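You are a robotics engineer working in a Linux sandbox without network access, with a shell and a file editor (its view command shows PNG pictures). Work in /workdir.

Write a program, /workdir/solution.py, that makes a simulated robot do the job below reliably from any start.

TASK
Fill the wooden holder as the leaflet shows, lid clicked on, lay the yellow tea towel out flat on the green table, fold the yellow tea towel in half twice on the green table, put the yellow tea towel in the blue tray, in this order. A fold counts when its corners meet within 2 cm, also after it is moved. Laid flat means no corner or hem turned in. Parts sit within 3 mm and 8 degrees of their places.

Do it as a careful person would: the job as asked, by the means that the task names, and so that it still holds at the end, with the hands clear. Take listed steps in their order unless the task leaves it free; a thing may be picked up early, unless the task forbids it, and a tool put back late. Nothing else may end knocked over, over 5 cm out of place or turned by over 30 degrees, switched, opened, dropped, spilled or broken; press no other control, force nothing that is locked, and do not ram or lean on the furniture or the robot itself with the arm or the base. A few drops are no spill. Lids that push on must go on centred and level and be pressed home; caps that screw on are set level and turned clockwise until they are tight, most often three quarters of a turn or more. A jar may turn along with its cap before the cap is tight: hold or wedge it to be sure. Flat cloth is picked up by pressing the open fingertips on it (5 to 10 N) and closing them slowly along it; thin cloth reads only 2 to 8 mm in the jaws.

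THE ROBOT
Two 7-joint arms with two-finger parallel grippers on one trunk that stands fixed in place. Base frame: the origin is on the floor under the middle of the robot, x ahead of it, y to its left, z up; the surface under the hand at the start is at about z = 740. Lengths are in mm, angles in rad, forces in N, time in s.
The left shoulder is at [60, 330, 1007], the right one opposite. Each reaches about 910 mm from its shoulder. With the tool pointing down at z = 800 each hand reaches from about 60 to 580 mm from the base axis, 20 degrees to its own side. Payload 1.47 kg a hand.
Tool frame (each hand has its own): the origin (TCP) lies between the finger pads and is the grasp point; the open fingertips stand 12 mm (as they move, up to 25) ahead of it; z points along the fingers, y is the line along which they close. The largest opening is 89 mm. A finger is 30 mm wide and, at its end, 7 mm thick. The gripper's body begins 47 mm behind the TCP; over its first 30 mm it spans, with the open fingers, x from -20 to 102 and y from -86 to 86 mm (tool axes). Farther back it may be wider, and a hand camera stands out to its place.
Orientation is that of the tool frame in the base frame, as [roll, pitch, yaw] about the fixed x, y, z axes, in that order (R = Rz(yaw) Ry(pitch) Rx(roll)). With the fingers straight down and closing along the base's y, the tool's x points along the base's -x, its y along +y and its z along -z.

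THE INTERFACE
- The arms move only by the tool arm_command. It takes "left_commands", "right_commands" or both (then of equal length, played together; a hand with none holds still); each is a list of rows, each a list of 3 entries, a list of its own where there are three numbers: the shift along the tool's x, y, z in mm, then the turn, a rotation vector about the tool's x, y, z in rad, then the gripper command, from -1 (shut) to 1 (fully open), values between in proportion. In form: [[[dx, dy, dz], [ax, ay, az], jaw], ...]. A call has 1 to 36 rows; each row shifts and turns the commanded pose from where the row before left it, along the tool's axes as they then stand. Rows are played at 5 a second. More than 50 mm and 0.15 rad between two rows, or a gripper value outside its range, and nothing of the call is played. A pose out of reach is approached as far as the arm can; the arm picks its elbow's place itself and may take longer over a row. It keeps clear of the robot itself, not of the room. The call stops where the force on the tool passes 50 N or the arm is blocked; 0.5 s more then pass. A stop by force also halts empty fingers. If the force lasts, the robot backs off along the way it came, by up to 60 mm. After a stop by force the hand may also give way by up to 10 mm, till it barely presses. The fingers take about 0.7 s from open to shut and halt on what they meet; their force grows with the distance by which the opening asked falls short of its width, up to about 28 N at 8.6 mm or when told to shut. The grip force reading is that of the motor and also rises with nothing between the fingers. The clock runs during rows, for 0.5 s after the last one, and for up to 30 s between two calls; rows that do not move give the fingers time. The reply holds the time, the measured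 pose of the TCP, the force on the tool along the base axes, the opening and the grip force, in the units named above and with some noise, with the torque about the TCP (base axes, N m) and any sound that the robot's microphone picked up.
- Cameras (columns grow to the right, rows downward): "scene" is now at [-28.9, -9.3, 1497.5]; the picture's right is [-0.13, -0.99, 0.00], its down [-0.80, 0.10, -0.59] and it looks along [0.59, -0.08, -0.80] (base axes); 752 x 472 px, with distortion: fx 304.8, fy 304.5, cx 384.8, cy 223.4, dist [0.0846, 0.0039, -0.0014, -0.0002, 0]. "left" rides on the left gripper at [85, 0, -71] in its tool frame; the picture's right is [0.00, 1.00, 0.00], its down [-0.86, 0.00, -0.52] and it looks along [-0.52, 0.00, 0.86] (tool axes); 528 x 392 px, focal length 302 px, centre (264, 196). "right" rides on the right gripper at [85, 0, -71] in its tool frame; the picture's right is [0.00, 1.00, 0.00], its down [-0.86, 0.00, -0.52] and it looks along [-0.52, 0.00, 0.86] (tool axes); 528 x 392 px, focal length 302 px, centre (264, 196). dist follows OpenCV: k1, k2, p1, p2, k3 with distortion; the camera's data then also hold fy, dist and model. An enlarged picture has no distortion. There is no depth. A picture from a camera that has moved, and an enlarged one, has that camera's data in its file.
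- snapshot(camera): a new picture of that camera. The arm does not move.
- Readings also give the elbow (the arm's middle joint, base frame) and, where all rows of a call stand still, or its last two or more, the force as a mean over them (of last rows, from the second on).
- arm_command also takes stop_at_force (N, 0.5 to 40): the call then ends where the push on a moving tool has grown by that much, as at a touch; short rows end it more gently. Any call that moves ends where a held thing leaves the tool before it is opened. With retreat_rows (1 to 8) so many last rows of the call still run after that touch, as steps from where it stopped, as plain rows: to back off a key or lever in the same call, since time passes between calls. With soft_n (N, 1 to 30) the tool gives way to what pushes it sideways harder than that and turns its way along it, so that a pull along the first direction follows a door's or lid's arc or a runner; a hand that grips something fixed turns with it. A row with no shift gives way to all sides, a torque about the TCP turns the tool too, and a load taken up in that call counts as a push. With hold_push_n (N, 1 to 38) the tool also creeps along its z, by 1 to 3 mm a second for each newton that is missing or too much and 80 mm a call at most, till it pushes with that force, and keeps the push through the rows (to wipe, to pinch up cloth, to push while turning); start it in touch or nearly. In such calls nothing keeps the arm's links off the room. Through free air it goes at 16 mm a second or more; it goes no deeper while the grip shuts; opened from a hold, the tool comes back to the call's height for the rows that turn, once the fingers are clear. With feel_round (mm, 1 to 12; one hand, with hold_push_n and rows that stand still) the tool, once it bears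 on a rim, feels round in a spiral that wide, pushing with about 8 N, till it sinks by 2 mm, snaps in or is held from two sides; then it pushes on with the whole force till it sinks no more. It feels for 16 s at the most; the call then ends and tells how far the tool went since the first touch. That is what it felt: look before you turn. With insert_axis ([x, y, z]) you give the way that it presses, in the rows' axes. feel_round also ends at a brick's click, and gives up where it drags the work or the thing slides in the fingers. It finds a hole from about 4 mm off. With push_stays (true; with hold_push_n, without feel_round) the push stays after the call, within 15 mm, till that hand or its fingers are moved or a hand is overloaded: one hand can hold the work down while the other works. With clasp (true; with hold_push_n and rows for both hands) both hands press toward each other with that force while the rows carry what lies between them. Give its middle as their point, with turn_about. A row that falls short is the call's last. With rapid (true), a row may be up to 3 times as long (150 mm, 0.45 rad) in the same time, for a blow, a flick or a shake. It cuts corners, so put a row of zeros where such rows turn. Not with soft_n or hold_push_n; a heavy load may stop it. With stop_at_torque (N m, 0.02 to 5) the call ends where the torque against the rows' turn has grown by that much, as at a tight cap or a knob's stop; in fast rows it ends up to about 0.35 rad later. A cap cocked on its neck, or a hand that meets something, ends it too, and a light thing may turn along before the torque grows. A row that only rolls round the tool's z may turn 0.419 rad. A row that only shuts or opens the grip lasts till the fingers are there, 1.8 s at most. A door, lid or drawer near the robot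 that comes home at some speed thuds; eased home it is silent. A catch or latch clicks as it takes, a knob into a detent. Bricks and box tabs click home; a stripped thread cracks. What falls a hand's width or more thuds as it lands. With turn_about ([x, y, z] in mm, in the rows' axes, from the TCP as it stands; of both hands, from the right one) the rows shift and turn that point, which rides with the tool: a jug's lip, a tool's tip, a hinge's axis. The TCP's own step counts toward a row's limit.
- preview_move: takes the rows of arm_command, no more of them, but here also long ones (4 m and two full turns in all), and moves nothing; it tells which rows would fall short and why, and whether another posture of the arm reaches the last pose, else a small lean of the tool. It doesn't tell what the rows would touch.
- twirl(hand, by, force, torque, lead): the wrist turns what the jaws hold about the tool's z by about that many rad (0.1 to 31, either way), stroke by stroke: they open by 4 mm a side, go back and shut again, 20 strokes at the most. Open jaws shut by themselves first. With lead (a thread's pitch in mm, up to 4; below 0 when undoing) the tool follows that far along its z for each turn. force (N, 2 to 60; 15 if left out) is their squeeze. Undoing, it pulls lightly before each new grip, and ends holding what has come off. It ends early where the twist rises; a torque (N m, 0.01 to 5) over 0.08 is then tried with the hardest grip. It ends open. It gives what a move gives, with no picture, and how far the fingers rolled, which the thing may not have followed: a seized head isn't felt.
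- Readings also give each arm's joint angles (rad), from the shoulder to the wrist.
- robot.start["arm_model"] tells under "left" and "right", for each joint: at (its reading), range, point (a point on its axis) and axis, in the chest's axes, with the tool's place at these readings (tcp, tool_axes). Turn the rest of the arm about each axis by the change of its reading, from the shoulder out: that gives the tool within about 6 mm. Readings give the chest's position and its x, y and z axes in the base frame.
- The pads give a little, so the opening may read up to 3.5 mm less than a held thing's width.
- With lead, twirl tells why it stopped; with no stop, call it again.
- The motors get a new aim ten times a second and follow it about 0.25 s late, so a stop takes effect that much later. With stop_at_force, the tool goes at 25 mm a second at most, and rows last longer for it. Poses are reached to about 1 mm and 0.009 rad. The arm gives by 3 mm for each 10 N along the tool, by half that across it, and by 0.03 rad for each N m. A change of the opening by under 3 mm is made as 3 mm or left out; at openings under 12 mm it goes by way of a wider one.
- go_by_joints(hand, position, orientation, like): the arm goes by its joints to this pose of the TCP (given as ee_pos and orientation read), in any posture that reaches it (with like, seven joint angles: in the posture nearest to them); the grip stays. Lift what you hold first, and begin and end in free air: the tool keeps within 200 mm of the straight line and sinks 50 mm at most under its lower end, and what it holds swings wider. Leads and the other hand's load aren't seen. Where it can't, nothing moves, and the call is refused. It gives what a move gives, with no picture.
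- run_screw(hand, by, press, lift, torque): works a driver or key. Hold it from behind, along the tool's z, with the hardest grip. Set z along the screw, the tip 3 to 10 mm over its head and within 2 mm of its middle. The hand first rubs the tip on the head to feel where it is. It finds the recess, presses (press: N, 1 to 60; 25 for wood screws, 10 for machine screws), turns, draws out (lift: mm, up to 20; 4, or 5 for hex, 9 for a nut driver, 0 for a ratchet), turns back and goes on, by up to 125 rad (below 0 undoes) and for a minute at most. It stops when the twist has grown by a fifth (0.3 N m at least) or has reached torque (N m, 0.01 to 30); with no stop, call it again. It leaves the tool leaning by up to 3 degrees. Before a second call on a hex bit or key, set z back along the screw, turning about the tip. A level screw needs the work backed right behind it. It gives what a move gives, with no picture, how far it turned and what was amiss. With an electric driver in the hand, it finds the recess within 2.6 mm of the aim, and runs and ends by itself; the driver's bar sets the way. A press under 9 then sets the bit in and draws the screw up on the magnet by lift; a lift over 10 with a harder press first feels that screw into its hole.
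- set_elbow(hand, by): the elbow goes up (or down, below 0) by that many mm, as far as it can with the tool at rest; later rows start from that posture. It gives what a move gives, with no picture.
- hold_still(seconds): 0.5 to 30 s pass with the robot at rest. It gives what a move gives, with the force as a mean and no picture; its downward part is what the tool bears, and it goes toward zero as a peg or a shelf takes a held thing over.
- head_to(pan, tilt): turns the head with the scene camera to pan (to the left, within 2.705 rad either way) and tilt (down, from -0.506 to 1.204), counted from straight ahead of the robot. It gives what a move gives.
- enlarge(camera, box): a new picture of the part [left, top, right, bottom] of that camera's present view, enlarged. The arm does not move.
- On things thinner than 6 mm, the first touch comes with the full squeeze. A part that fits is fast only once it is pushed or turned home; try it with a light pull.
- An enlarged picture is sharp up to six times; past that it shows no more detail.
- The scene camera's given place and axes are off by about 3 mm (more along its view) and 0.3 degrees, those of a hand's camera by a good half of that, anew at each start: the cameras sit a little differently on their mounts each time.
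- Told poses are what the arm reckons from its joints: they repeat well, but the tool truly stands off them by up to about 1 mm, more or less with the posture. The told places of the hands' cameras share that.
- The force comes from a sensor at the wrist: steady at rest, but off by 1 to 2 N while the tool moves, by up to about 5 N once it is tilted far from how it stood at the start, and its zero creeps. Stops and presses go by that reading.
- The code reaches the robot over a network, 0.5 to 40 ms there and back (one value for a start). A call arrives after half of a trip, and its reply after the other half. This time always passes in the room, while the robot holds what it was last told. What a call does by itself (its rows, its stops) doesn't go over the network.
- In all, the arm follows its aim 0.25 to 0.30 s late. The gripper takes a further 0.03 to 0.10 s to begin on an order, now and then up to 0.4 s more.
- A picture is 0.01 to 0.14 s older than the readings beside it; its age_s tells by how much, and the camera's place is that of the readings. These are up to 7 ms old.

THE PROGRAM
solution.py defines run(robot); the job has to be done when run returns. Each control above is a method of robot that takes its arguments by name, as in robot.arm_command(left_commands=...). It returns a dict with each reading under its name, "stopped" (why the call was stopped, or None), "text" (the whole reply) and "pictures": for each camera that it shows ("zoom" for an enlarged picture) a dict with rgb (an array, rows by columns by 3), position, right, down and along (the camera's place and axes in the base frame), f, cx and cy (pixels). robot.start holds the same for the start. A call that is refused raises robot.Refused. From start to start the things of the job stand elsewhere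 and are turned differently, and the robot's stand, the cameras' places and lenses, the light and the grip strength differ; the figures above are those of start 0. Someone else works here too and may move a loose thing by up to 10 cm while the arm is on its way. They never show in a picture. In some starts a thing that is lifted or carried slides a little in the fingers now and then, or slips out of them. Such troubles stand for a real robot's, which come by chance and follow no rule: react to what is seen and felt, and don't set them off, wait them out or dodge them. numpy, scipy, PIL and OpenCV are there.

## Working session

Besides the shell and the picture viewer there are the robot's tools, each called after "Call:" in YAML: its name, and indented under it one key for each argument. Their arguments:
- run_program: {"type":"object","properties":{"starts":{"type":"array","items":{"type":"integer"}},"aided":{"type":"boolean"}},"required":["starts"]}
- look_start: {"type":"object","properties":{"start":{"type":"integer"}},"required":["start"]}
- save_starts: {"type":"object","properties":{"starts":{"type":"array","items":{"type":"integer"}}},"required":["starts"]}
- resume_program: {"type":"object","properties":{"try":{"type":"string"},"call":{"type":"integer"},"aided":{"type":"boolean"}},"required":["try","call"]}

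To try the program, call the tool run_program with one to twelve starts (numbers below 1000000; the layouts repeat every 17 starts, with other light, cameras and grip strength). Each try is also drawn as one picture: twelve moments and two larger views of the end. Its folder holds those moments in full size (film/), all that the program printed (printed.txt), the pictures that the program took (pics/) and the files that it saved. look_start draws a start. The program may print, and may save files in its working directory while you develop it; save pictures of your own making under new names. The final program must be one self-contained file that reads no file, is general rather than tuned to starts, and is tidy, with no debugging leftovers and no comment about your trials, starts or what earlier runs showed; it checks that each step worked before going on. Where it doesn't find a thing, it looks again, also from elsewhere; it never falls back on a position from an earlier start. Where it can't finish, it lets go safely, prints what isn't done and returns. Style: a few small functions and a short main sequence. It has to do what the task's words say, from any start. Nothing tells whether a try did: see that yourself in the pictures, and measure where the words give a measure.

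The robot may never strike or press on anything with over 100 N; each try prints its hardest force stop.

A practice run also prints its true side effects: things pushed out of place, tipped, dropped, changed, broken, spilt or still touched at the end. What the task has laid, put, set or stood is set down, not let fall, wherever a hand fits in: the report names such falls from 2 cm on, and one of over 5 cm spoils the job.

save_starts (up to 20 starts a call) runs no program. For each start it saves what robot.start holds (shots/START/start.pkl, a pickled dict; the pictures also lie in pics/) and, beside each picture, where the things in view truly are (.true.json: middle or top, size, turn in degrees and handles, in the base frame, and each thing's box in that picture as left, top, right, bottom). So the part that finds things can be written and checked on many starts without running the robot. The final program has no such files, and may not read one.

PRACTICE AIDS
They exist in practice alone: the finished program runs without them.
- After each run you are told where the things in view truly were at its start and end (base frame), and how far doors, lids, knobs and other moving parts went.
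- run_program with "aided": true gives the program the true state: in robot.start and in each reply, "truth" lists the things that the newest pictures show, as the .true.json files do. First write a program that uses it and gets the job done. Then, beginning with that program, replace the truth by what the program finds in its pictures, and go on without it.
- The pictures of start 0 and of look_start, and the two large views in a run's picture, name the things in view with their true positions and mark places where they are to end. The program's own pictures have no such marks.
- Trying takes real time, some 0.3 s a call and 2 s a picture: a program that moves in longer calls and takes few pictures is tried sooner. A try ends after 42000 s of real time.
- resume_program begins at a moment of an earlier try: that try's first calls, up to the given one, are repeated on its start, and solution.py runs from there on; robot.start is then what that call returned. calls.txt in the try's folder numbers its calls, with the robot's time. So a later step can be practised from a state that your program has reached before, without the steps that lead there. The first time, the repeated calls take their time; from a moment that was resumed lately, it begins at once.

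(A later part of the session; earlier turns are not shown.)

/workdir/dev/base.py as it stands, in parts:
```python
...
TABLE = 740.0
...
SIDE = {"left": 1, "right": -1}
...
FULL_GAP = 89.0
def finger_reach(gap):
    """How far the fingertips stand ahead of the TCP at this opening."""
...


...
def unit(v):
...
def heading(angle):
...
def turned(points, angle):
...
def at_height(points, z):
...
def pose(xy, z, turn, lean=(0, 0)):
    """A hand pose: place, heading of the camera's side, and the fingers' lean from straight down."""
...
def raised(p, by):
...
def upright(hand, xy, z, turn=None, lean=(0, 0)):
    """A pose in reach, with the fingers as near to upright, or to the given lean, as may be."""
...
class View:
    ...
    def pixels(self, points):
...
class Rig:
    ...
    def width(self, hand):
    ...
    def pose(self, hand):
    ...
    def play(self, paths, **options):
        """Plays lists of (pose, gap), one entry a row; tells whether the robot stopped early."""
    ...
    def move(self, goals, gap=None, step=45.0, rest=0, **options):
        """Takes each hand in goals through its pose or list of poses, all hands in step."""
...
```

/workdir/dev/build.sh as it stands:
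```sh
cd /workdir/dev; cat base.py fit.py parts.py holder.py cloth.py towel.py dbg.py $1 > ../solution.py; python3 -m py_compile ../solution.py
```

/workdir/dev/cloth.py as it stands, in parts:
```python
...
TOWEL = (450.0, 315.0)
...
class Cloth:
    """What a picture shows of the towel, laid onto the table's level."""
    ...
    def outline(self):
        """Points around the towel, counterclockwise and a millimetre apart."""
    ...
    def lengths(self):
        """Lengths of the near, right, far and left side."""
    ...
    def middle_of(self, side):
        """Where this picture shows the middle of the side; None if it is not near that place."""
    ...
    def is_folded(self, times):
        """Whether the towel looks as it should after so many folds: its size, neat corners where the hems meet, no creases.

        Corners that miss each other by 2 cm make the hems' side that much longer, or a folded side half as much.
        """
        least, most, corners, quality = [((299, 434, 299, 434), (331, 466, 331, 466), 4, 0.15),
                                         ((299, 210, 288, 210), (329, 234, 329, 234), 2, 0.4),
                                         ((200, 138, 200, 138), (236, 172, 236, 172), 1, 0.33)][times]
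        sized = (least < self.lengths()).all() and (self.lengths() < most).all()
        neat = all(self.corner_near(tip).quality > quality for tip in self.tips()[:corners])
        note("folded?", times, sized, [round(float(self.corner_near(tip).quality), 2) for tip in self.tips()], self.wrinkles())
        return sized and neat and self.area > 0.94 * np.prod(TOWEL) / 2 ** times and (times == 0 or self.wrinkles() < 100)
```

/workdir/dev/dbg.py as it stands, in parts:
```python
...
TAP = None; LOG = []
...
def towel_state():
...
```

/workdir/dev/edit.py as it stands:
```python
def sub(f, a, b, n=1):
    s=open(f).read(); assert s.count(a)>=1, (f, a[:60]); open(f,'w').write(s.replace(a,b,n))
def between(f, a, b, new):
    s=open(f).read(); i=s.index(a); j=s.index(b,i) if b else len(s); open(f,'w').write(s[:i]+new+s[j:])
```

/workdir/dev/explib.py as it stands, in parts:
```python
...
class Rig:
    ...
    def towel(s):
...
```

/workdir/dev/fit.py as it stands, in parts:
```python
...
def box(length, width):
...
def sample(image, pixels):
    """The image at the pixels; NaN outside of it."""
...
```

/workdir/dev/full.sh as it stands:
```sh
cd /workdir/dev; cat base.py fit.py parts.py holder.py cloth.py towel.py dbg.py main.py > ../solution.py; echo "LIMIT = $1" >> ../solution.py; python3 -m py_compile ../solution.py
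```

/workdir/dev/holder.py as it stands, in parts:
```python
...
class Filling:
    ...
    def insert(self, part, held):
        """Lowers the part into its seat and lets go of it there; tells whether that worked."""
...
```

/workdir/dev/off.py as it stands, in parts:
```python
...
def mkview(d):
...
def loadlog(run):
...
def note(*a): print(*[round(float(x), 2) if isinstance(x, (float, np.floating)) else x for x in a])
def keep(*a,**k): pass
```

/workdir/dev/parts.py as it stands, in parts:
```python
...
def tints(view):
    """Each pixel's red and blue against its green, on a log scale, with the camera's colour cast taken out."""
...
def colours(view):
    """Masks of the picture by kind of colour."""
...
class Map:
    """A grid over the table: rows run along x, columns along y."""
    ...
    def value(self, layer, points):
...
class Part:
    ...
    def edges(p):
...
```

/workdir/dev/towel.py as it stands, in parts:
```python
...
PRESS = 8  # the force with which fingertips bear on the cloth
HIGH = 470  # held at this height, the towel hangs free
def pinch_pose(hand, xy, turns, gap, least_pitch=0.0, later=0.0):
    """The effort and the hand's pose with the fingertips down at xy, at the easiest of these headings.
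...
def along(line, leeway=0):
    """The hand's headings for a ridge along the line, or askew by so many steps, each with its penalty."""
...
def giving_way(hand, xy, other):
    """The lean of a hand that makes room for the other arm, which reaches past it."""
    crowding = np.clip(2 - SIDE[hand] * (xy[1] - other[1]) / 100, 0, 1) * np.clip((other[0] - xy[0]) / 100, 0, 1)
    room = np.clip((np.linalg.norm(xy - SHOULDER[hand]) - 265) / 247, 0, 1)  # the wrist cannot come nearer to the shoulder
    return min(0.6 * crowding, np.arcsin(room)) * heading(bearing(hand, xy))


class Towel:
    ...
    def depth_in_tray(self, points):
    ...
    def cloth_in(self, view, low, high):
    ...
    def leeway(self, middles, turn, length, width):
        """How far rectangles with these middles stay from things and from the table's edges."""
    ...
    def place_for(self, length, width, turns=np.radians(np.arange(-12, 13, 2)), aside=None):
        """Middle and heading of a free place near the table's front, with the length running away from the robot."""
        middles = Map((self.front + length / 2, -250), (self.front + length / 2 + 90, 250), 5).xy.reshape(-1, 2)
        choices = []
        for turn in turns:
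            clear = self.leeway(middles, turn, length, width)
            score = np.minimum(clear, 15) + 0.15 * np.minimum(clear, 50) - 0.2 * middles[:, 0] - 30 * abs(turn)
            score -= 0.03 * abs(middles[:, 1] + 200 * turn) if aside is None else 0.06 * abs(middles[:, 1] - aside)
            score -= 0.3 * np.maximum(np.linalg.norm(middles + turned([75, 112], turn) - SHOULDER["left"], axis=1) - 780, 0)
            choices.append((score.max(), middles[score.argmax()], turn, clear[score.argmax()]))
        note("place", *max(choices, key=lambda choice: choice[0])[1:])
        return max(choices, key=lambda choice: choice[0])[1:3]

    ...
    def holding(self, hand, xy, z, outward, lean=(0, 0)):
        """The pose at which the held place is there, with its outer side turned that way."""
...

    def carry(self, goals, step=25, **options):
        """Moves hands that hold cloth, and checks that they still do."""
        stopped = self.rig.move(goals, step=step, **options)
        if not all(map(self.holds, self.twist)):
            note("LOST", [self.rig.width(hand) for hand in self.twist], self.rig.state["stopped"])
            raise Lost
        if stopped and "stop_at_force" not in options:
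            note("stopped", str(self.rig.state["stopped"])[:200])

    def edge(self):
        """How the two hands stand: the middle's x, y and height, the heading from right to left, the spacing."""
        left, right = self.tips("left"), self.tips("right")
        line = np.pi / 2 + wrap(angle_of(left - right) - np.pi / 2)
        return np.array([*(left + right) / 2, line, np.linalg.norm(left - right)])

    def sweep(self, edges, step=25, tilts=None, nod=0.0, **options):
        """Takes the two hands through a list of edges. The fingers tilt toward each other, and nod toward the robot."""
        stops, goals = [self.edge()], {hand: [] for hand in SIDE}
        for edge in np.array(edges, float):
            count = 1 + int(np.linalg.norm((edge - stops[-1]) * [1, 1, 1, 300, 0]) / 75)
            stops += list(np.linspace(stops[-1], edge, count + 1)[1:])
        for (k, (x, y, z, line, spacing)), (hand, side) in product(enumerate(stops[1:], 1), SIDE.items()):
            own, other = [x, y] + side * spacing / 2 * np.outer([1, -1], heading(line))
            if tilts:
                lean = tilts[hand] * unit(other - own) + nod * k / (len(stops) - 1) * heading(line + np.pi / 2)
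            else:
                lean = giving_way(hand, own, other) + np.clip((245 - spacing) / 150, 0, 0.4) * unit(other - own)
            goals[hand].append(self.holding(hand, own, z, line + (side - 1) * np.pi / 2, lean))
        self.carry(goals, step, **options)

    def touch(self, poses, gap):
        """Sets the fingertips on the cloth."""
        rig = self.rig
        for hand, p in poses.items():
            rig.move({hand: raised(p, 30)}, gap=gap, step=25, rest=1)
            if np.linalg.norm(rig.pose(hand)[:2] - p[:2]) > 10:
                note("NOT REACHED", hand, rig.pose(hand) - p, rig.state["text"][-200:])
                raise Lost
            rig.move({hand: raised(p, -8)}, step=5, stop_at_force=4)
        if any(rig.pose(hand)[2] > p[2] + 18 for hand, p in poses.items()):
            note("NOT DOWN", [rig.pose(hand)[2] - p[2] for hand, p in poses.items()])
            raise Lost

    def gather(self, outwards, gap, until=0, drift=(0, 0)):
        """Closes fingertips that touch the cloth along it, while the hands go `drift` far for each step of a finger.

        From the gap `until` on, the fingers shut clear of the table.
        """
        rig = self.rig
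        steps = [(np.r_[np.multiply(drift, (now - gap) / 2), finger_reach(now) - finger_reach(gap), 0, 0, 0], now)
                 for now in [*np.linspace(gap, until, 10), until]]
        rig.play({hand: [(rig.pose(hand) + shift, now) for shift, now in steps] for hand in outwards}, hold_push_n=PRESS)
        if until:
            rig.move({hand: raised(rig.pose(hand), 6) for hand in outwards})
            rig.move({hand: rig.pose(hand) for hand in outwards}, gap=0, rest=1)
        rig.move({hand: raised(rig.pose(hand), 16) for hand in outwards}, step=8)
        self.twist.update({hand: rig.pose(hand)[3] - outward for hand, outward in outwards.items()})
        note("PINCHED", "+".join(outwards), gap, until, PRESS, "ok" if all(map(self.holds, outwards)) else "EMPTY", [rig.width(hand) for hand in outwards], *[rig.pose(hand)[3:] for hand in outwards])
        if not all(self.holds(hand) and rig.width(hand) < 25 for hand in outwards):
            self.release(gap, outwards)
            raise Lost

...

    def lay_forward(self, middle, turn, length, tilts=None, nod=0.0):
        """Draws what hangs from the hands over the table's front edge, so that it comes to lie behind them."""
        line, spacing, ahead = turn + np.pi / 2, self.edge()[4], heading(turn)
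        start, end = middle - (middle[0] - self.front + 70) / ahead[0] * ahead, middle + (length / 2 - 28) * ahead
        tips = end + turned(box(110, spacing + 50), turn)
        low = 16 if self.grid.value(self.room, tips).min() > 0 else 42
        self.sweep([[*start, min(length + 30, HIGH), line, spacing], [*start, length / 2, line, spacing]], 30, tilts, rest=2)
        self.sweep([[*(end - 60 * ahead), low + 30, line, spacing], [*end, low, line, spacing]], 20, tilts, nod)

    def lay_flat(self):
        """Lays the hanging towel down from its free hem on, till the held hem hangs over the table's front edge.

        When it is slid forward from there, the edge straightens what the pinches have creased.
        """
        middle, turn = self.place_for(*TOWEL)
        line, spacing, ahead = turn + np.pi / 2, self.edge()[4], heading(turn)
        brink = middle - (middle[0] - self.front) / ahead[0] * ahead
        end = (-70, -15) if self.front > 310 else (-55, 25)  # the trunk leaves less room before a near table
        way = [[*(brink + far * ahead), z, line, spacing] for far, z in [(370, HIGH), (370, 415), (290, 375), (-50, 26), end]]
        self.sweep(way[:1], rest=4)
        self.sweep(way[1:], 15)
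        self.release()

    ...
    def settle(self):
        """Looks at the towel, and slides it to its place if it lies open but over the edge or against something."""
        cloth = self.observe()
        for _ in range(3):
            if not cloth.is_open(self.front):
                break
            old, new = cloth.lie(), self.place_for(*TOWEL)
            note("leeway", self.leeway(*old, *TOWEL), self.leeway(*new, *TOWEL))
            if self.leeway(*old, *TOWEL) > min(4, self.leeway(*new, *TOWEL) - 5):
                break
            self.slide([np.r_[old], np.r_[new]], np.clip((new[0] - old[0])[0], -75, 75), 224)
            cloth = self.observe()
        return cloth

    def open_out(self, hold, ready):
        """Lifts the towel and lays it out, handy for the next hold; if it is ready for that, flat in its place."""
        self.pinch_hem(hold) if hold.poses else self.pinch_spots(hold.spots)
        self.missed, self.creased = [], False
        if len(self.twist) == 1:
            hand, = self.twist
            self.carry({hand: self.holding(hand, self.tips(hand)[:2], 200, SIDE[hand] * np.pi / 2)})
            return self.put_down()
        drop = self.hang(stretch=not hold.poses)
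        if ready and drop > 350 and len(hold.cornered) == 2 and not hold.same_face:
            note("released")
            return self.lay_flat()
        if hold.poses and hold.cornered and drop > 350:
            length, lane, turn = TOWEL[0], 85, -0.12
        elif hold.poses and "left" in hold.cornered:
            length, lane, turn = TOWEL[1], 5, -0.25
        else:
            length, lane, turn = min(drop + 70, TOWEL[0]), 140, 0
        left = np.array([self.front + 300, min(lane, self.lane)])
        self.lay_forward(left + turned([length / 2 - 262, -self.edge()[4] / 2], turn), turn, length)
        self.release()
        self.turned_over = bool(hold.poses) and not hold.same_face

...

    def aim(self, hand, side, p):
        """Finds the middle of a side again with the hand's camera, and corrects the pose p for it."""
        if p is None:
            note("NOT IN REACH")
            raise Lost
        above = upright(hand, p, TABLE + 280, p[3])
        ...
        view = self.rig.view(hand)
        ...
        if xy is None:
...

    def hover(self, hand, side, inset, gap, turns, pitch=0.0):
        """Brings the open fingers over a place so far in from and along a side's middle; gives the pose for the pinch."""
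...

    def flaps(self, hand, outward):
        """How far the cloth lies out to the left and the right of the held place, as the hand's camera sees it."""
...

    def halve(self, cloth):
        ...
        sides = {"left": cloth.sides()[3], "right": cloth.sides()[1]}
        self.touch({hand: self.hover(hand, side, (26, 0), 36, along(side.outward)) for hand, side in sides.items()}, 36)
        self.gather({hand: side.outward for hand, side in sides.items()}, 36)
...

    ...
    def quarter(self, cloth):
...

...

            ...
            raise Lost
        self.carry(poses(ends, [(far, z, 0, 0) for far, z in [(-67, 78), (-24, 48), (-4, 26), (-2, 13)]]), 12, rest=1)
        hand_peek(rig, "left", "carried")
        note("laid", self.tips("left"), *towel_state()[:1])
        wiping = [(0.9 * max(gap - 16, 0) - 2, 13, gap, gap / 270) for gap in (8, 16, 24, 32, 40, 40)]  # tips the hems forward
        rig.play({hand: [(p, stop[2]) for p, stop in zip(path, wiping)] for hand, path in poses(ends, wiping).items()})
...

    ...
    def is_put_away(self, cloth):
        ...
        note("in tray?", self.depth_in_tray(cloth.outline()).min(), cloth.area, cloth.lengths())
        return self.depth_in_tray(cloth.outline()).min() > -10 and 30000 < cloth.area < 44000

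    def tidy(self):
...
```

View /workdir/view/m.png

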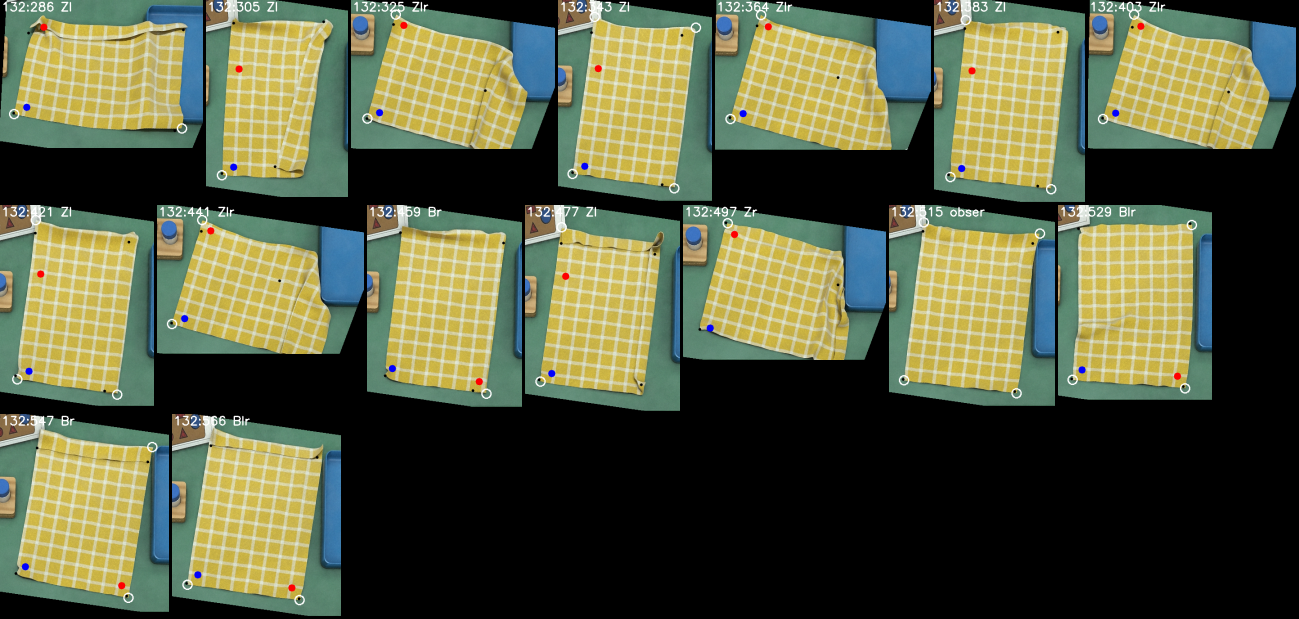

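```bash
cd /workdir; grep -E -B4 "ASTRAY" runs/071_start139/notes.txt runs/071_start142/notes.txt runs/071_start144/notes.txt runs/071_start135/notes.txt runs/071_start141/notes.txt -h | cut -c1-330 | head -70
```

```text
[581 1191s] STAGE 3
[581 1191s] jutting? [ 400.96 -188.99] 54.2 -1.62 272.76
[591 1208s] JUTTED area 32 [160. 198. 155. 197.] [0.74, 0.74, 0.27, 0.26] [[237, -179, 729], [247, -171, 715], [245, -185, 722], [244, -179, 726]] open 0.25 top 751.0 sides [19. 16.  7.  8.] diag [12. 14.]
[591 1208s] jutting? [ 347.38 -105.11] 0.62 -0.01 272.76
[593 1218s] ASTRAY 27.31 {'right': array([-25.59,   1.21,   9.45,  -0.01,  -0.22,   0.  ])} head pan, tilt: [-0.086, 0.99]
--
[633 1286s] place [512.76 -90.  ] 0.0 15.0
[633 1286s] HOLD loose flip - 1.86 l0.4 [593.0, -122.0] miss 98 r0.1 [396.0, -103.0] miss 26
[638 1303s] PINCHED right 56 0 8 ok [5.6] [0.97 0.   0.01]
[644 1325s] PINCHED left 46 0 8 ok [1.7] [-0.21 -0.    0.  ]
[645 1329s] ASTRAY 348.51 {'left': array([ 114.34, -149.66, -293.24,   -1.19,    0.06,    0.17]), 'right': array([   3.08,   44.77, -308.26,   -1.18,    0.52,   -0.1 ])} head pan, tilt: [-0.086, 0.99]
[645 1329s] stopped None
[646 1330s] ASTRAY 162.15 {'left': array([  -8.64, -100.12, -121.35,   -0.55,   -0.11,   -0.15]), 'right': array([  60.62,   51.38, -141.34,   -0.56,    0.67,    0.2 ])} head pan, tilt: [-0.086, 0.99]
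[647 1331s] ASTRAY 430.47 {'left': array([ 185.24, -167.01, -350.85,   -1.57,   -0.16,    0.24]), 'right': array([ -21.56,   33.11, -388.05,   -1.66,    0.84,   -0.08])} head pan, tilt: [-0.086, 0.99]
[647 1331s] stopped None
[648 1331s]   stretched 187.4 435 [[408, -60, 843], [427, -46, 745], [455, -108, 746], [419, -120, 793]] open 0.11 top 883.0 sides [101.  68.  60.  79.] diag [118.  89.]
[649 1332s] ASTRAY 477.27 {'left': array([ 377.74, -244.28, -159.47,   -1.53,   -0.2 ,    0.25]), 'right': array([ 178.24,  -52.72, -204.37,   -1.66,    0.84,   -0.08])} head pan, tilt: [-0.086, 0.99]
--
[207 264s] folded? 0 False [0.06, 0.1, 0.09, 0.12] 6448.44
[207 264s] HOLD loose flip - 0.16 l0.1 [544.0, -37.0] miss 85 r0.1 [366.0, -137.0] miss 46
[212 276s] PINCHED right 56 0 8 ok [5.2] [ 0.48 -0.   -0.  ]
[218 291s] PINCHED left 56 0 8 ok [3.2] [0.68 0.   0.  ]
[219 298s] ASTRAY 33.14 {'left': array([ 15.24,  -0.81, -22.13,  -0.09,  -0.03,   0.  ]), 'right': array([ -6.76,   1.06, -32.43,  -0.13,   0.05,   0.01])} head pan, tilt: [-0.077, 0.99]
[219 298s] stopped None
[221 301s] ASTRAY 31.13 {'left': array([  7.94,   5.04, -10.47,  -0.03,  -0.02,  -0.04]), 'right': array([-10.26,  -0.99, -29.37,  -0.12,   0.07,   0.13])} head pan, tilt: [-0.077, 0.99]
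--
[395 690s] STAGE 3
[395 690s] jutting? [397.72 -71.9 ] 50.76 -1.56 272.96
[405 710s] JUTTED area 33 [163. 200. 151. 200.] [0.69, 0.31, 0.27, 0.24] [[228, -135, 725], [247, -150, 725], [245, -160, 728], [231, -137, 722]] open 0.27 top 763.0 sides [24. 11. 28.  5.] diag [30. 21.]
[405 710s] jutting? [350.43 -77.98] 3.47 0.01 272.96
[407 719s] ASTRAY 27.9 {'right': array([-26.29,   0.28,   9.35,   0.01,  -0.23,   0.01])} head pan, tilt: [-0.077, 0.99]
--
[832 1568s] place [510.89   5.  ] 0.0 10.0
[832 1568s] HOLD loose flip - 2.16 l0.4 [505.0, 24.0] miss 126 r0.1 [339.0, -105.0] miss 84
[837 1580s] PINCHED right 56 0 8 ok [6.0] [ 0.01  0.   -0.  ]
[843 1602s] PINCHED left 46 0 8 ok [2.4] [-2.68 -0.   -0.  ]
[844 1609s] ASTRAY 42.71 {'left': array([  9.21,  -1.92, -22.37,  -0.08,  -0.03,   0.  ]), 'right': array([-12.99,   1.12, -40.67,  -0.14,   0.04,  -0.  ])} head pan, tilt: [-0.017, 0.988]
[844 1609s] stopped None
[846 1612s] ASTRAY 39.85 {'left': array([  4.61,   2.86, -11.06,  -0.03,  -0.01,  -0.02]), 'right': array([-12.79,  -3.76, -37.56,  -0.12,   0.05,   0.07])} head pan, tilt: [-0.019, 0.988]
--
[680 1329s]    release at [array([746.96, 139.55,  16.03]), array([ 747.05, -115.38,   17.37])]
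[688 1341s] OBSERVE area 105 [371. 280. 331. 306.] [0.53, 0.5, 0.18, 0.11, 0.07] [[478, 147, 741], [743, 200, 741], [741, -140, 749], [490, -146, 748]] open 0.71 top 778.0 sides [270. 340. 251. 293.] diag [389. 429.]
[688 1341s] folded? 0 False [0.53, 0.5, 0.18, 0.11] 2359.38
[688 1341s] HOLD hem same l 7.37 l1.0 [505.0, 193.0] miss 53 r1.0 [681.0, 177.0] miss 66 [-0.11  0.4  -0.04] [-0.06  0.6  -0.03]
[694 1354s] ASTRAY 44.67 {'right': array([ 2.76, -1.84, 44.55, -0.  , -0.03,  0.01])} head pan, tilt: [-0.058, 0.906]
[694 1354s] NOT DOWN [np.float64(23.891420158401502), np.float64(36.54610848347875)]
[700 1362s] OBSERVE area 105 [371. 280. 332. 306.] [0.56, 0.51, 0.19, 0.11, 0.07] [[478, 147, 741], [743, 200, 741], [741, -140, 749], [490, -146, 748]] open 0.71 top 778.0 sides [270. 340. 251. 293.] diag [389. 429.]
[700 1362s] folded? 0 False [0.56, 0.51, 0.19, 0.11] 2335.94
[700 1362s] HOLD hem same l 3.09 l1.0 [506.0, 193.0] miss 53 r1.0 [681.0, 176.0] miss 66 [-0.11  0.4  -0.04] [-0.06  0.65 -0.04]
[706 1375s] ASTRAY 50.3 {'right': array([ 5.2 , -3.12, 49.94,  0.01, -0.03,  0.03])} head pan, tilt: [-0.058, 0.906]
--
[217 261s] pressed [  1.49  -0.09 -12.12] [-5.3 -1.  21.8] [] None
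[218 262s] pressed [  1.49  -0.09 -12.22] [-5.4 -0.8 25.1] [] None
[219 262s] SOUND ['heard: snap']
[219 263s] pressed [  0.69  -0.39 -13.12] [-5.6 -0.6 26.2] ['heard: snap'] None
[220 264s] ASTRAY 21.3 {'left': array([ -4.6 ,   0.  , -20.8 ,   0.  ,  -0.02,  -0.  ])} head pan, tilt: [0.007, 0.86]
```

```bash
cd /workdir; grep -E "^\[(64[9]|65[0-9]|66[0-9]) " runs/071_start139/notes.txt | cut -c1-260 | head -14; grep -E "^ *(644|645|646)\b" runs/071_start139/calls.txt | cut -c1-400; ls runs/071_start139/pics | sed -n 1,3p; python3 dev/m19.py 2 700 071_start139:648:648 071_start142:222:223:peek
```

```text
[649 1332s] ASTRAY 477.27 {'left': array([ 377.74, -244.28, -159.47,   -1.53,   -0.2 ,    0.25]), 'right': array([ 178.24,  -52.72, -204.37,   -1.66,    0.84,   -0.08])} head pan, tilt: [-0.086, 0.99]
[649 1332s] stopped None
[650 1338s]    release at [array([733.01, 140.97,  41.5 ]), array([731.57, -47.42,  38.19])]
[658 1349s] OBSERVE area 39 [141. 179. 214. 162.] [0.12, 0.1, 0.08, 0.07, 0.06] [[719, -85, 763], [595, -3, 752], [648, -35, 741], [758, -19, 742]] open 0.23 top 796.0 sides [149.  63. 111.  79.] diag [ 90. 164.]
[658 1349s] folded? 0 False [0.0, 0.02, 0.1, 0.06] 2710.94
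[658 1349s] place [512.76 -90.  ] 0.0 15.0
[658 1349s] HOLD loose flip - -0.11 l0.1 [678.0, 102.0] miss 133 r0.0 [768.0, -64.0] miss 45
[663 1366s] PINCHED left 56 0 8 ok [5.3] [-1.  0. -0.]
[669 1383s] PINCHED right 56 0 8 ok [2.5] [0.84 0.17 0.19]
644 1325.2 s arm_command
645 1329.4 s arm_command
646 1330.2 s arm_command
000_left.json
000_left.png
000_right.json
```

View /workdir/view/m.png

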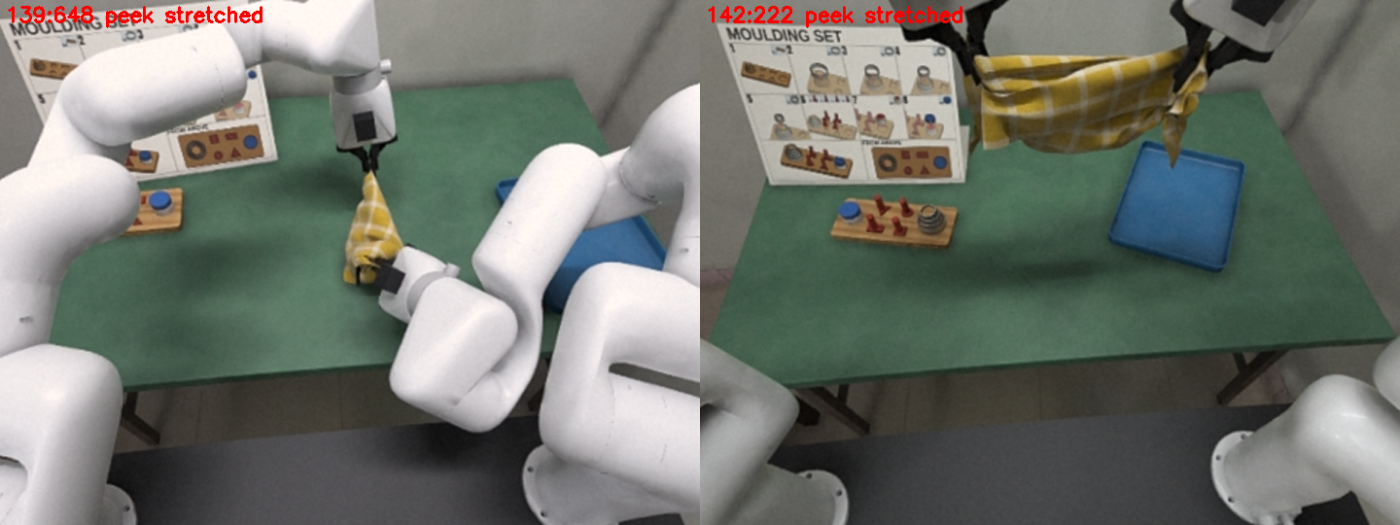

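```bash
cd /workdir; python3 - <<'E'
import sys; sys.path.insert(0,'dev')
from edit import *
f='/workdir/dev/towel.py'
sub(f,"SHOULDER[hand]) - 265) / 247","SHOULDER[hand]) - 300) / 247")
sub(f,'''        middles = Map((self.front + length / 2, -250), (self.front + length / 2 + 90, 250), 5).xy.reshape(-1, 2)
''','''        middles = Map((14, -250), (94, 250), 5).xy.reshape(-1, 2) + [self.front + length / 2, 0]
''')
between(f,'''    def carry(self, goals''','''    def edge(self)''','''    def carry(self, goals, step=25, **options):
        """Moves hands that hold cloth, and checks that they still do and have not been held up."""
        self.rig.move(goals, step=step, **options)
        short = max(np.linalg.norm((self.rig.pose(hand) - np.atleast_2d(goal)[-1])[:3]) for hand, goal in goals.items())
        if not all(map(self.holds, self.twist)) or short > 60 and "stop_at_force" not in options:
            note("LOST", short, [self.rig.width(hand) for hand in self.twist], str(self.rig.state["stopped"])[:200])
            raise Lost

''')
between(f,'''    def sweep(self, edges''','''    def touch(self''','''    def sweep(self, edges, step=25, **options):
        """Takes the two hands through a list of edges. Where they are close, the fingers lean toward each other."""
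        stops, goals = [self.edge()], {hand: [] for hand in SIDE}
        for edge in np.array(edges, float):
            count = 1 + int(np.linalg.norm((edge - stops[-1]) * [1, 1, 1, 300, 0]) / 75)
            stops += list(np.linspace(stops[-1], edge, count + 1)[1:])
        for (x, y, z, line, spacing), (hand, side) in product(stops[1:], SIDE.items()):
            own, other = [x, y] + side * spacing / 2 * np.outer([1, -1], heading(line))
            lean = giving_way(hand, own, other) + np.clip((245 - spacing) / 150, 0, 0.4) * unit(other - own)
            goals[hand].append(self.holding(hand, own, z, line + (side - 1) * np.pi / 2, lean))
        self.carry(goals, step, **options)

''')
between(f,'''    def gather(self''','''        rig.move({hand: raised(rig.pose(hand), 16)''','''    def gather(self, outwards, gap):
        """Closes fingertips that touch the cloth along it, and lifts them a little."""
        rig, gaps = self.rig, [*np.linspace(gap, 0, 10), 0]
        rig.play({hand: [(raised(rig.pose(hand), finger_reach(now) - finger_reach(gap)), now) for now in gaps]
                  for hand in outwards}, hold_push_n=PRESS)
''')
sub(f,"gap, until, PRESS,","gap, 0, PRESS,")
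between(f,'''    def lay_forward(self''','''    def lay_flat(self''','''    def lay_forward(self, middle, turn, length, run_in=60):
        """Draws what hangs from the hands over the table's front edge, so that it comes to lie behind them."""
        line, spacing, ahead = turn + np.pi / 2, self.edge()[4], heading(turn)
        start, end = middle - (middle[0] - self.front + 70) / ahead[0] * ahead, middle + (length / 2 - 28) * ahead
        tips = end + turned(box(110, spacing + 50), turn)
        low = 16 if self.grid.value(self.room, tips).min() > 0 else 42
        self.sweep([[*start, min(length + 30, HIGH), line, spacing], [*start, length / 2, line, spacing]], 30, rest=2)
        self.sweep([[*(end - run_in * ahead), low + 32, line, spacing], [*end, low, line, spacing]], 20)

''')
sub(f,'''        self.lay_forward(left + turned([length / 2 - 262, -self.edge()[4] / 2], turn), turn, length)
''','''        run_in = -12 if hold.same_face else 60  # a hem that hangs ahead of the fingers must not be dragged under
        self.lay_forward(left + turned([length / 2 - 262, -self.edge()[4] / 2], turn), turn, length, run_in)
''')
sub(f,"ready and drop > 350","ready and drop > 380")
sub(f,"hold.cornered and drop > 350","hold.cornered and drop > 380")
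sub(f,'''            if self.leeway(*old, *TOWEL) > min(4, self.leeway(*new, *TOWEL) - 5):
''','''            if cloth.tips()[:, 0].min() > self.front - 3 and self.leeway(*old, *TOWEL) > min(4, self.leeway(*new, *TOWEL) - 5):
''')
between(f,'''    def aim(self, hand''','''    def flaps(self''','''    def hover(self, hand, side):
        """Finds the middle of a side again with the hand's camera, and goes over it; gives the pose for a pinch there."""
        p = pinch_pose(hand, side.xy - 26 * heading(side.outward), along(side.outward), 36)[1]
        if p is None:
            note("NOT IN REACH")
            raise Lost
        above = upright(hand, p, TABLE + 280, p[3])
        self.rig.move({hand: above - np.r_[200 * above[4:], 0, 0, 0, 0]}, gap=FULL_GAP, rest=1)
        view = self.rig.view(hand)
        xy = self.cloth_in(view, side.xy - 290, side.xy + 290).middle_of(side)
        note("side", hand, side.xy, None if xy is None else xy - side.xy, side.outward, *towel_state())
        keep("side", view, xy=side.xy, outward=side.outward, truth=TAP.truth.get("yellow tea towel"))
        if xy is None:
            note("NOT THERE")
            raise Lost
        p[:2] += xy - side.xy
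        self.rig.move({hand: raised(p, 40)}, gap=36, step=30)
        return p

''')
sub(f,"self.hover(hand, side, (26, 0), 36, along(side.outward))","self.hover(hand, side)")
sub(f,'''        return self.depth_in_tray(cloth.outline()).min() > -10 and 30000 < cloth.area < 44000
''','''        sized = (abs(np.sort(cloth.lengths()) - [157, 157, 223, 223]) < 20).all()
        return sized and self.depth_in_tray(cloth.outline()).min() > -10
''')
f='/workdir/dev/cloth.py'
sub(f,"((200, 138, 200, 138), (236, 172, 236, 172), 1, 0.33)","((205, 138, 205, 138), (238, 165, 238, 165), 4, 0.25)")
E
sh dev/full.sh 1100; python3 dev/lint.py | grep -v used; cat > dev/m52.py <<'E'
from off import *
for run in sys.argv[1:]:
    for d in loadlog(run):
        if d['tag']=='balance':
            view=mkview(d); xy=d['xy']; outward=d['outward']; band=Map((-20, -220), (10, 220), 1).xy
            yellow = sample(colours(view)["yellow"], view.pixels(at_height(xy + turned(band, outward), TABLE + 2))) > 0.5
            a = band[0, yellow.sum(0) > 4, 1]
            t=time.time(); cloth = Cloth(view, xy - 240, xy + 240, 2)
            b = band[0, (cloth.grid.value(cloth.mask, xy + turned(band, outward)) > 0.5).sum(0) > 4, 1]
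            C=np.array(d['truth']['own_corners'],float); o,al=turned(C[:,:2]-xy,-outward).T
            print(run[9:],d['n'],d['hand'][0],a.max(initial=0),a.min(initial=0),'|',b.max(initial=0),b.min(initial=0),'true',al[o>-100].round(),round(time.time()-t,2))
E
python3 dev/m52.py 083_start139 071_start1{32,35,36,39,40,41,42,43,44,47}
```

```text
139 26 l 156.0 -30.0 | 166.0 -33.0 true [163.  -2.  -3. 166.] 0.03
139 27 r 161.0 -28.0 | 171.0 -31.0 true [] 0.03
132 615 l 159.0 -156.0 | 161.0 -157.0 true [ 158. -158.] 0.04
132 616 r 158.0 -159.0 | 159.0 -9.0 true [-158.  154.] 0.03
132 646 l 131.0 -100.0 | 132.0 -109.0 true [-109.  111.  130.  -93.] 0.03
135 597 l 164.0 -161.0 | 165.0 -163.0 true [ 161. -163.] 0.03
135 598 r 158.0 -158.0 | 159.0 -5.0 true [-155.  154.] 0.03
135 628 l 120.0 -114.0 | 122.0 -115.0 true [ 114. -103. -115.  129.] 0.03
136 407 l 160.0 -161.0 | 161.0 -163.0 true [ 160. -158.] 0.03
136 408 r 154.0 -158.0 | 156.0 -159.0 true [-158.  157.] 0.03
136 438 l 130.0 -106.0 | 132.0 -115.0 true [-113.  116.  131. -105.] 0.03
136 581 l 159.0 -158.0 | 161.0 -161.0 true [-156.  159.] 0.03
136 582 r 157.0 -157.0 | 159.0 -159.0 true [ 158. -155.] 0.03
136 612 l 134.0 -127.0 | 135.0 -136.0 true [-136.  134.  128. -115.] 0.03
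139 322 l 159.0 -156.0 | 161.0 -157.0 true [ 158. -159.] 0.03
139 323 r 161.0 -163.0 | 162.0 -165.0 true [-161.  161.] 0.03
139 353 l 118.0 -143.0 | 119.0 -144.0 true [-160.   92.  119. -161.] 0.03
139 537 l 159.0 -158.0 | 161.0 -159.0 true [ 160. -161.] 0.03
139 538 r 162.0 -162.0 | 164.0 -163.0 true [-161.  157.] 0.03
139 568 l 94.0 -96.0 | 104.0 -97.0 true [ 98. -94. -98.  92.] 0.03
140 350 l 157.0 -156.0 | 159.0 -157.0 true [ 158. -153.] 0.03
140 351 r 173.0 -154.0 | 175.0 -155.0 true [-144.  174.] 0.02
140 574 l 153.0 -159.0 | 155.0 -161.0 true [ 154. -154.] 0.03
140 575 r 172.0 -146.0 | 175.0 -147.0 true [-133.  174.] 0.02
141 402 l 160.0 -163.0 | 161.0 -165.0 true [ 158. -158.] 0.03
141 403 r 156.0 -157.0 | 158.0 -159.0 true [-158.  157.] 0.03
141 433 l 130.0 -104.0 | 132.0 -112.0 true [-110.  114.  130.  -98.] 0.03
141 622 l 160.0 -163.0 | 161.0 -165.0 true [ 160. -159.] 0.03
141 623 r 156.0 -156.0 | 158.0 -157.0 true [-157.  159.] 0.03
141 653 l 130.0 -104.0 | 132.0 -112.0 true [-110.  111.  129.  -97.] 0.03
142 351 l 158.0 -158.0 | 159.0 -159.0 true [ 159. -159.] 0.03
142 352 r 162.0 -160.0 | 164.0 -5.0 true [-158.  158.] 0.03
142 382 l 88.0 -114.0 | 97.0 -116.0 true [  93. -114. -117.   93.] 0.03
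143 392 l 159.0 -159.0 | 160.0 -160.0 true [ 157. -156.] 0.03
143 393 r 153.0 -159.0 | 154.0 -161.0 true [-155.  154.] 0.03
143 423 l 100.0 -100.0 | 109.0 -101.0 true [ 99. -94. -98. 100.] 0.03
143 682 l 160.0 -160.0 | 161.0 -161.0 true [ 158. -158.] 0.03
143 683 r 157.0 -163.0 | 158.0 -165.0 true [-159.  159.] 0.03
144 516 l 162.0 -163.0 | 163.0 -165.0 true [ 161. -159.] 0.03
144 517 r 163.0 -160.0 | 164.0 -161.0 true [-158.  159.] 0.03
144 547 l 127.0 -106.0 | 128.0 -115.0 true [-111.  108.  129. -101.] 0.03
144 765 l 160.0 -162.0 | 161.0 -163.0 true [-159.  158.] 0.03
144 766 r 166.0 -159.0 | 166.0 -161.0 true [ 158. -159.] 0.03
144 796 l 138.0 -114.0 | 149.0 -115.0 true [ 147. -112. -107.  130.] 0.02
147 474 l 156.0 -158.0 | 157.0 -159.0 true [-157.  156.] 0.03
147 475 r 157.0 -156.0 | 159.0 -159.0 true [ 159. -157.] 0.03
147 505 l 105.0 -108.0 | 106.0 -121.0 true [-126.  100.   99. -116.] 0.03
147 732 l 160.0 -156.0 | 162.0 -157.0 true [-154.  158.] 0.03
147 733 r 163.0 -163.0 | 165.0 -165.0 true [ 163. -165.] 0.03
147 763 l 114.0 -102.0 | 116.0 -111.0 true [-110.  113.  110. -109.] 0.03
```

```bash
cd /workdir; python3 - <<'E'
import sys; sys.path.insert(0,'dev')
from edit import *
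f='/workdir/dev/towel.py'
sub(f,'''        cloth = Cloth(view, xy - 240, xy + 240, 2)
        across = band[0, (cloth.grid.value(cloth.mask, xy + turned(band, outward)) > 0.5).sum(0) > 4, 1]
''','''        pixels = view.pixels(at_height(xy + turned(band, outward), TABLE + 2))
        yellow, pale = ((sample(image, pixels) > 0.5).sum(0) > 4 for image in (colours(view)["yellow"], tints(view)[0] > -0.14))
        across = band[0, pale & ndimage.binary_dilation(yellow, iterations=11), 1]
''')
sub(f,"[(-67, 78), (-24, 48), (-4, 26), (-2, 13)]","[(-70, 78), (-27, 48), (-7, 26), (-5, 13)]")
sub(f,"0.9 * max(gap - 16, 0) - 2, 13","0.9 * max(gap - 16, 0) - 5, 13")
f='/workdir/dev/m52.py'
between(f,"            t=time.time(); cloth","            C=np",'''            t=time.time(); pixels = view.pixels(at_height(xy + turned(band, outward), TABLE + 2))
            yellow, pale = ((sample(image, pixels) > 0.5).sum(0) > 4 for image in (colours(view)["yellow"], tints(view)[0] > -0.14))
            b = band[0, pale & ndimage.binary_dilation(yellow, iterations=11), 1]
''')
E
sh dev/full.sh 1100; python3 dev/lint.py | grep -v used; python3 dev/m52.py 083_start139 071_start1{32,35,42}
```

```text
139 26 l 156.0 -30.0 | 166.0 -32.0 true [163.  -2.  -3. 166.] 0.01
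139 27 r 161.0 -28.0 | 170.0 -30.0 true [] 0.01
132 615 l 159.0 -156.0 | 160.0 -156.0 true [ 158. -158.] 0.01
132 616 r 158.0 -159.0 | 159.0 -160.0 true [-158.  154.] 0.01
132 646 l 131.0 -100.0 | 131.0 -108.0 true [-109.  111.  130.  -93.] 0.01
135 597 l 164.0 -161.0 | 164.0 -161.0 true [ 161. -163.] 0.01
135 598 r 158.0 -158.0 | 159.0 -158.0 true [-155.  154.] 0.01
135 628 l 120.0 -114.0 | 129.0 -114.0 true [ 114. -103. -115.  129.] 0.01
142 351 l 158.0 -158.0 | 158.0 -158.0 true [ 159. -159.] 0.01
142 352 r 162.0 -160.0 | 163.0 -160.0 true [-158.  158.] 0.01
142 382 l 88.0 -114.0 | 97.0 -115.0 true [  93. -114. -117.   93.] 0.01
```

```bash
cd /workdir; sh dev/build.sh e32.py
```

```text
(no output)
```

Call:
resume_program:
  try: "071_start139"
  call: 335
  aided: true

```text
start 139: the program ran to its end; ended at 721 s after 74 calls; force stops 0; side effects: none; picture: runs/084_start139/film.png
truly, at the start (base frame, mm): wooden holder middle [616.0, 383.0, 769.0], turned -88.0 degrees; large pastry ring middle [535.0, 178.0, 748.0], turned 67.0 degrees; medium pastry ring middle [455.0, 448.0, 748.0], turned 98.0 degrees; small pastry ring middle [446.0, 347.0, 748.0], turned -110.0 degrees; tiny pastry ring middle [418.0, 45.0, 748.0], turned -39.0 degrees; round cake stamp middle [367.0, 176.0, 765.0], turned 137.0 degrees; square cake stamp middle [359.0, 238.0, 765.0], turned -94.0 degrees; triangular cake stamp middle [361.0, 501.0, 765.0], turned 8.0 degrees; oblong cake stamp middle [356.0, 353.0, 765.0], turned 80.0 degrees; dye pot middle [342.0, 431.0, 755.0], turned -58.0 degrees; dye pot lid middle [288.0, 270.0, 746.0], turned -104.0 degrees; yellow tea towel middle [490.0, -31.0, 759.0], its own corners [[401.0, -83.0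, 741.0], [493.0, -152.0, 749.0], [631.0, 34.0, 741.0], [475.0, 99.0, 741.0]], 27% lying open; green table top [615.0, -50.0, 740.0], turned -90.0 degrees; tray top [488.0, -502.0, 744.0], turned -84.0 degrees
truly, at the end (base frame, mm): wooden holder middle [616.0, 384.0, 769.0], turned -87.0 degrees; large pastry ring middle [612.0, 462.0, 766.0], turned 98.0 degrees; medium pastry ring middle [611.0, 461.0, 776.0], turned 95.0 degrees; small pastry ring middle [612.0, 462.0, 786.0], turned -99.0 degrees; tiny pastry ring middle [612.0, 462.0, 796.0], turned 14.0 degrees; round cake stamp middle [589.0, 401.0, 775.0], turned 167.0 degrees; square cake stamp middle [639.0, 402.0, 775.0], turned -87.0 degrees; triangular cake stamp middle [587.0, 352.0, 775.0], turned 33.0 degrees; oblong cake stamp middle [642.0, 350.0, 775.0], turned 93.0 degrees; dye pot middle [620.0, 297.0, 765.0], turned -75.0 degrees; dye pot lid middle [620.0, 297.0, 781.0], turned -86.0 degrees; yellow tea towel middle [496.0, -499.0, 748.0], its own corners [[375.0, -448.0, 746.0], [377.0, -435.0, 746.0], [380.0, -442.0, 749.0], [377.0, -446.0, 745.0]], 26% lying open; green table top [615.0, -50.0, 740.0], turned -90.0 degrees; tray top [488.0, -502.0, 744.0], turned -84.0 degrees; blue tray middle [488.0, -502.0, 752.0], turned -84.0 degrees
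```

```bash
cd /workdir; cut -c1-250 runs/084_start139/notes.txt | tail -22; sh dev/full.sh 1100
```

```text
[18 617s] jutting? [396.33  56.78] [-0.93  0.  ] 0.0 272.76
[21 628s]   under across [266. -42. -45. 269.] along [-199. -198. -191. -197.] z [  2.  -8. -14.   1.] w 88.8 88.8
[24 632s]   shut across [299.  -6.  -5. 302.] along [-200. -191. -187. -198.] z [ 2. 29. 26.  1.] w 2.8 2.8
[26 636s]   BALANCE left 137.0 166.0 -29.0 true [162.  -2.  -4. 165.] out [-34. -28. -23. -32.] z [  2. 131. 129.   1.]
[27 636s]   BALANCE right 141.0 171.0 -30.0 true [] out [] z []
[27 636s] ends {'left': array([520.56, 138.75]), 'right': array([526.44, -23.95])} {'left': np.float64(34.230192147425356), 'right': np.float64(33.62911468229785)} [[551, 173, 742], [387, 166, 871], [385, 161, 869], [554, 171, 741]]
[29 641s]   carried across [34.  1. -1. 38.] along [-35. -28. -23. -33.] z [ 6. 48. 46.  2.] w 2.8 2.8
[29 641s] laid [516.14 138.27  15.  ] [[550, 173, 746], [517, 166, 788], [515, 161, 786], [554, 171, 742]]
[30 642s]    release at [array([556.28, 139.87,  12.45]), array([562.63, -23.57,  14.36])]
[38 652s] FOLD2 area 37 [229. 155. 224. 153.] [0.66, 0.64, 0.51, 0.47] [[551, 173, 742], [564, 168, 744], [558, 165, 746], [554, 171, 741]] open 0.26 top 763.0 sides [14.  7.  9.  4.] diag [11. 11.]
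[38 652s] folded? 2 True [0.51, 0.64, 0.66, 0.47] 0.0
[38 652s] jutting? [485.8   57.95] [133.54   0.  ] -1.6 272.76
[48 674s] JUTTED area 33 [158. 209. 153. 203.] [0.75, 0.53, 0.24, 0.22] [[243, 121, 727], [245, 134, 734], [246, 127, 742], [245, 124, 727]] open 0.27 top 762.0 sides [15. 11. 15.  4.] diag [16. 12.]
[48 674s] jutting? [355.56  52.6 ] [3.3 0. ] 0.0 272.76
[51 684s]   under across [43. 41. 40. 41.] along [54. 67. 60. 57.] z [-13.  -6.   2. -13.] w 40.0 88.8
[54 688s]   shut across [9. 6. 2. 8.] along [51. 64. 58. 53.] z [25. 25. 26. 20.] w 40.0 4.5
[60 705s]   carried [[638, -422, 973], [641, -409, 974], [647, -414, 977], [637, -422, 967]] open 0.08 top 978.0 sides [13.  8. 16.  6.] diag [13. 15.]
[63 711s]   carried [[437, -443, 827], [440, -428, 828], [447, -434, 832], [436, -442, 821]] open 0.22 top 833.0 sides [15. 10. 17.  6.] diag [14. 16.]
[66 713s]   carried [[389, -445, 778], [391, -433, 777], [395, -439, 778], [391, -444, 773]] open 0.25 top 780.0 sides [12.  7.  8.  5.] diag [ 8. 12.]
[68 715s]    release at [array([ 394.02, -498.38,   38.57])]
[74 721s] TRAY area 39 [167. 231. 164. 223.] [0.46, 0.31, 0.26, 0.11] [[375, -448, 746], [377, -435, 746], [380, -442, 749], [377, -446, 745]] open 0.26 top 766.0 sides [13.  8.  6.  3.] diag [ 8. 11.]
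[74 721s] in tray? 4.35 39157.81 [166.65 230.77 163.86 223.2 ]
```

```bash
cd /workdir; python3 - <<'E'
import sys; sys.path.insert(0,'dev')
from edit import *
f='/workdir/dev/towel.py'
sub(f,"[(-70, 78), (-27, 48), (-7, 26), (-5, 13)]","[(-72, 78), (-30, 48), (-11, 26), (-9, 13)]")
sub(f,"0.9 * max(gap - 16, 0) - 5, 13","0.9 * max(gap - 16, 0) - 9, 13")
E
sh dev/full.sh 1100; python3 dev/lint.py | grep -v used
```

```text
(no output)
```

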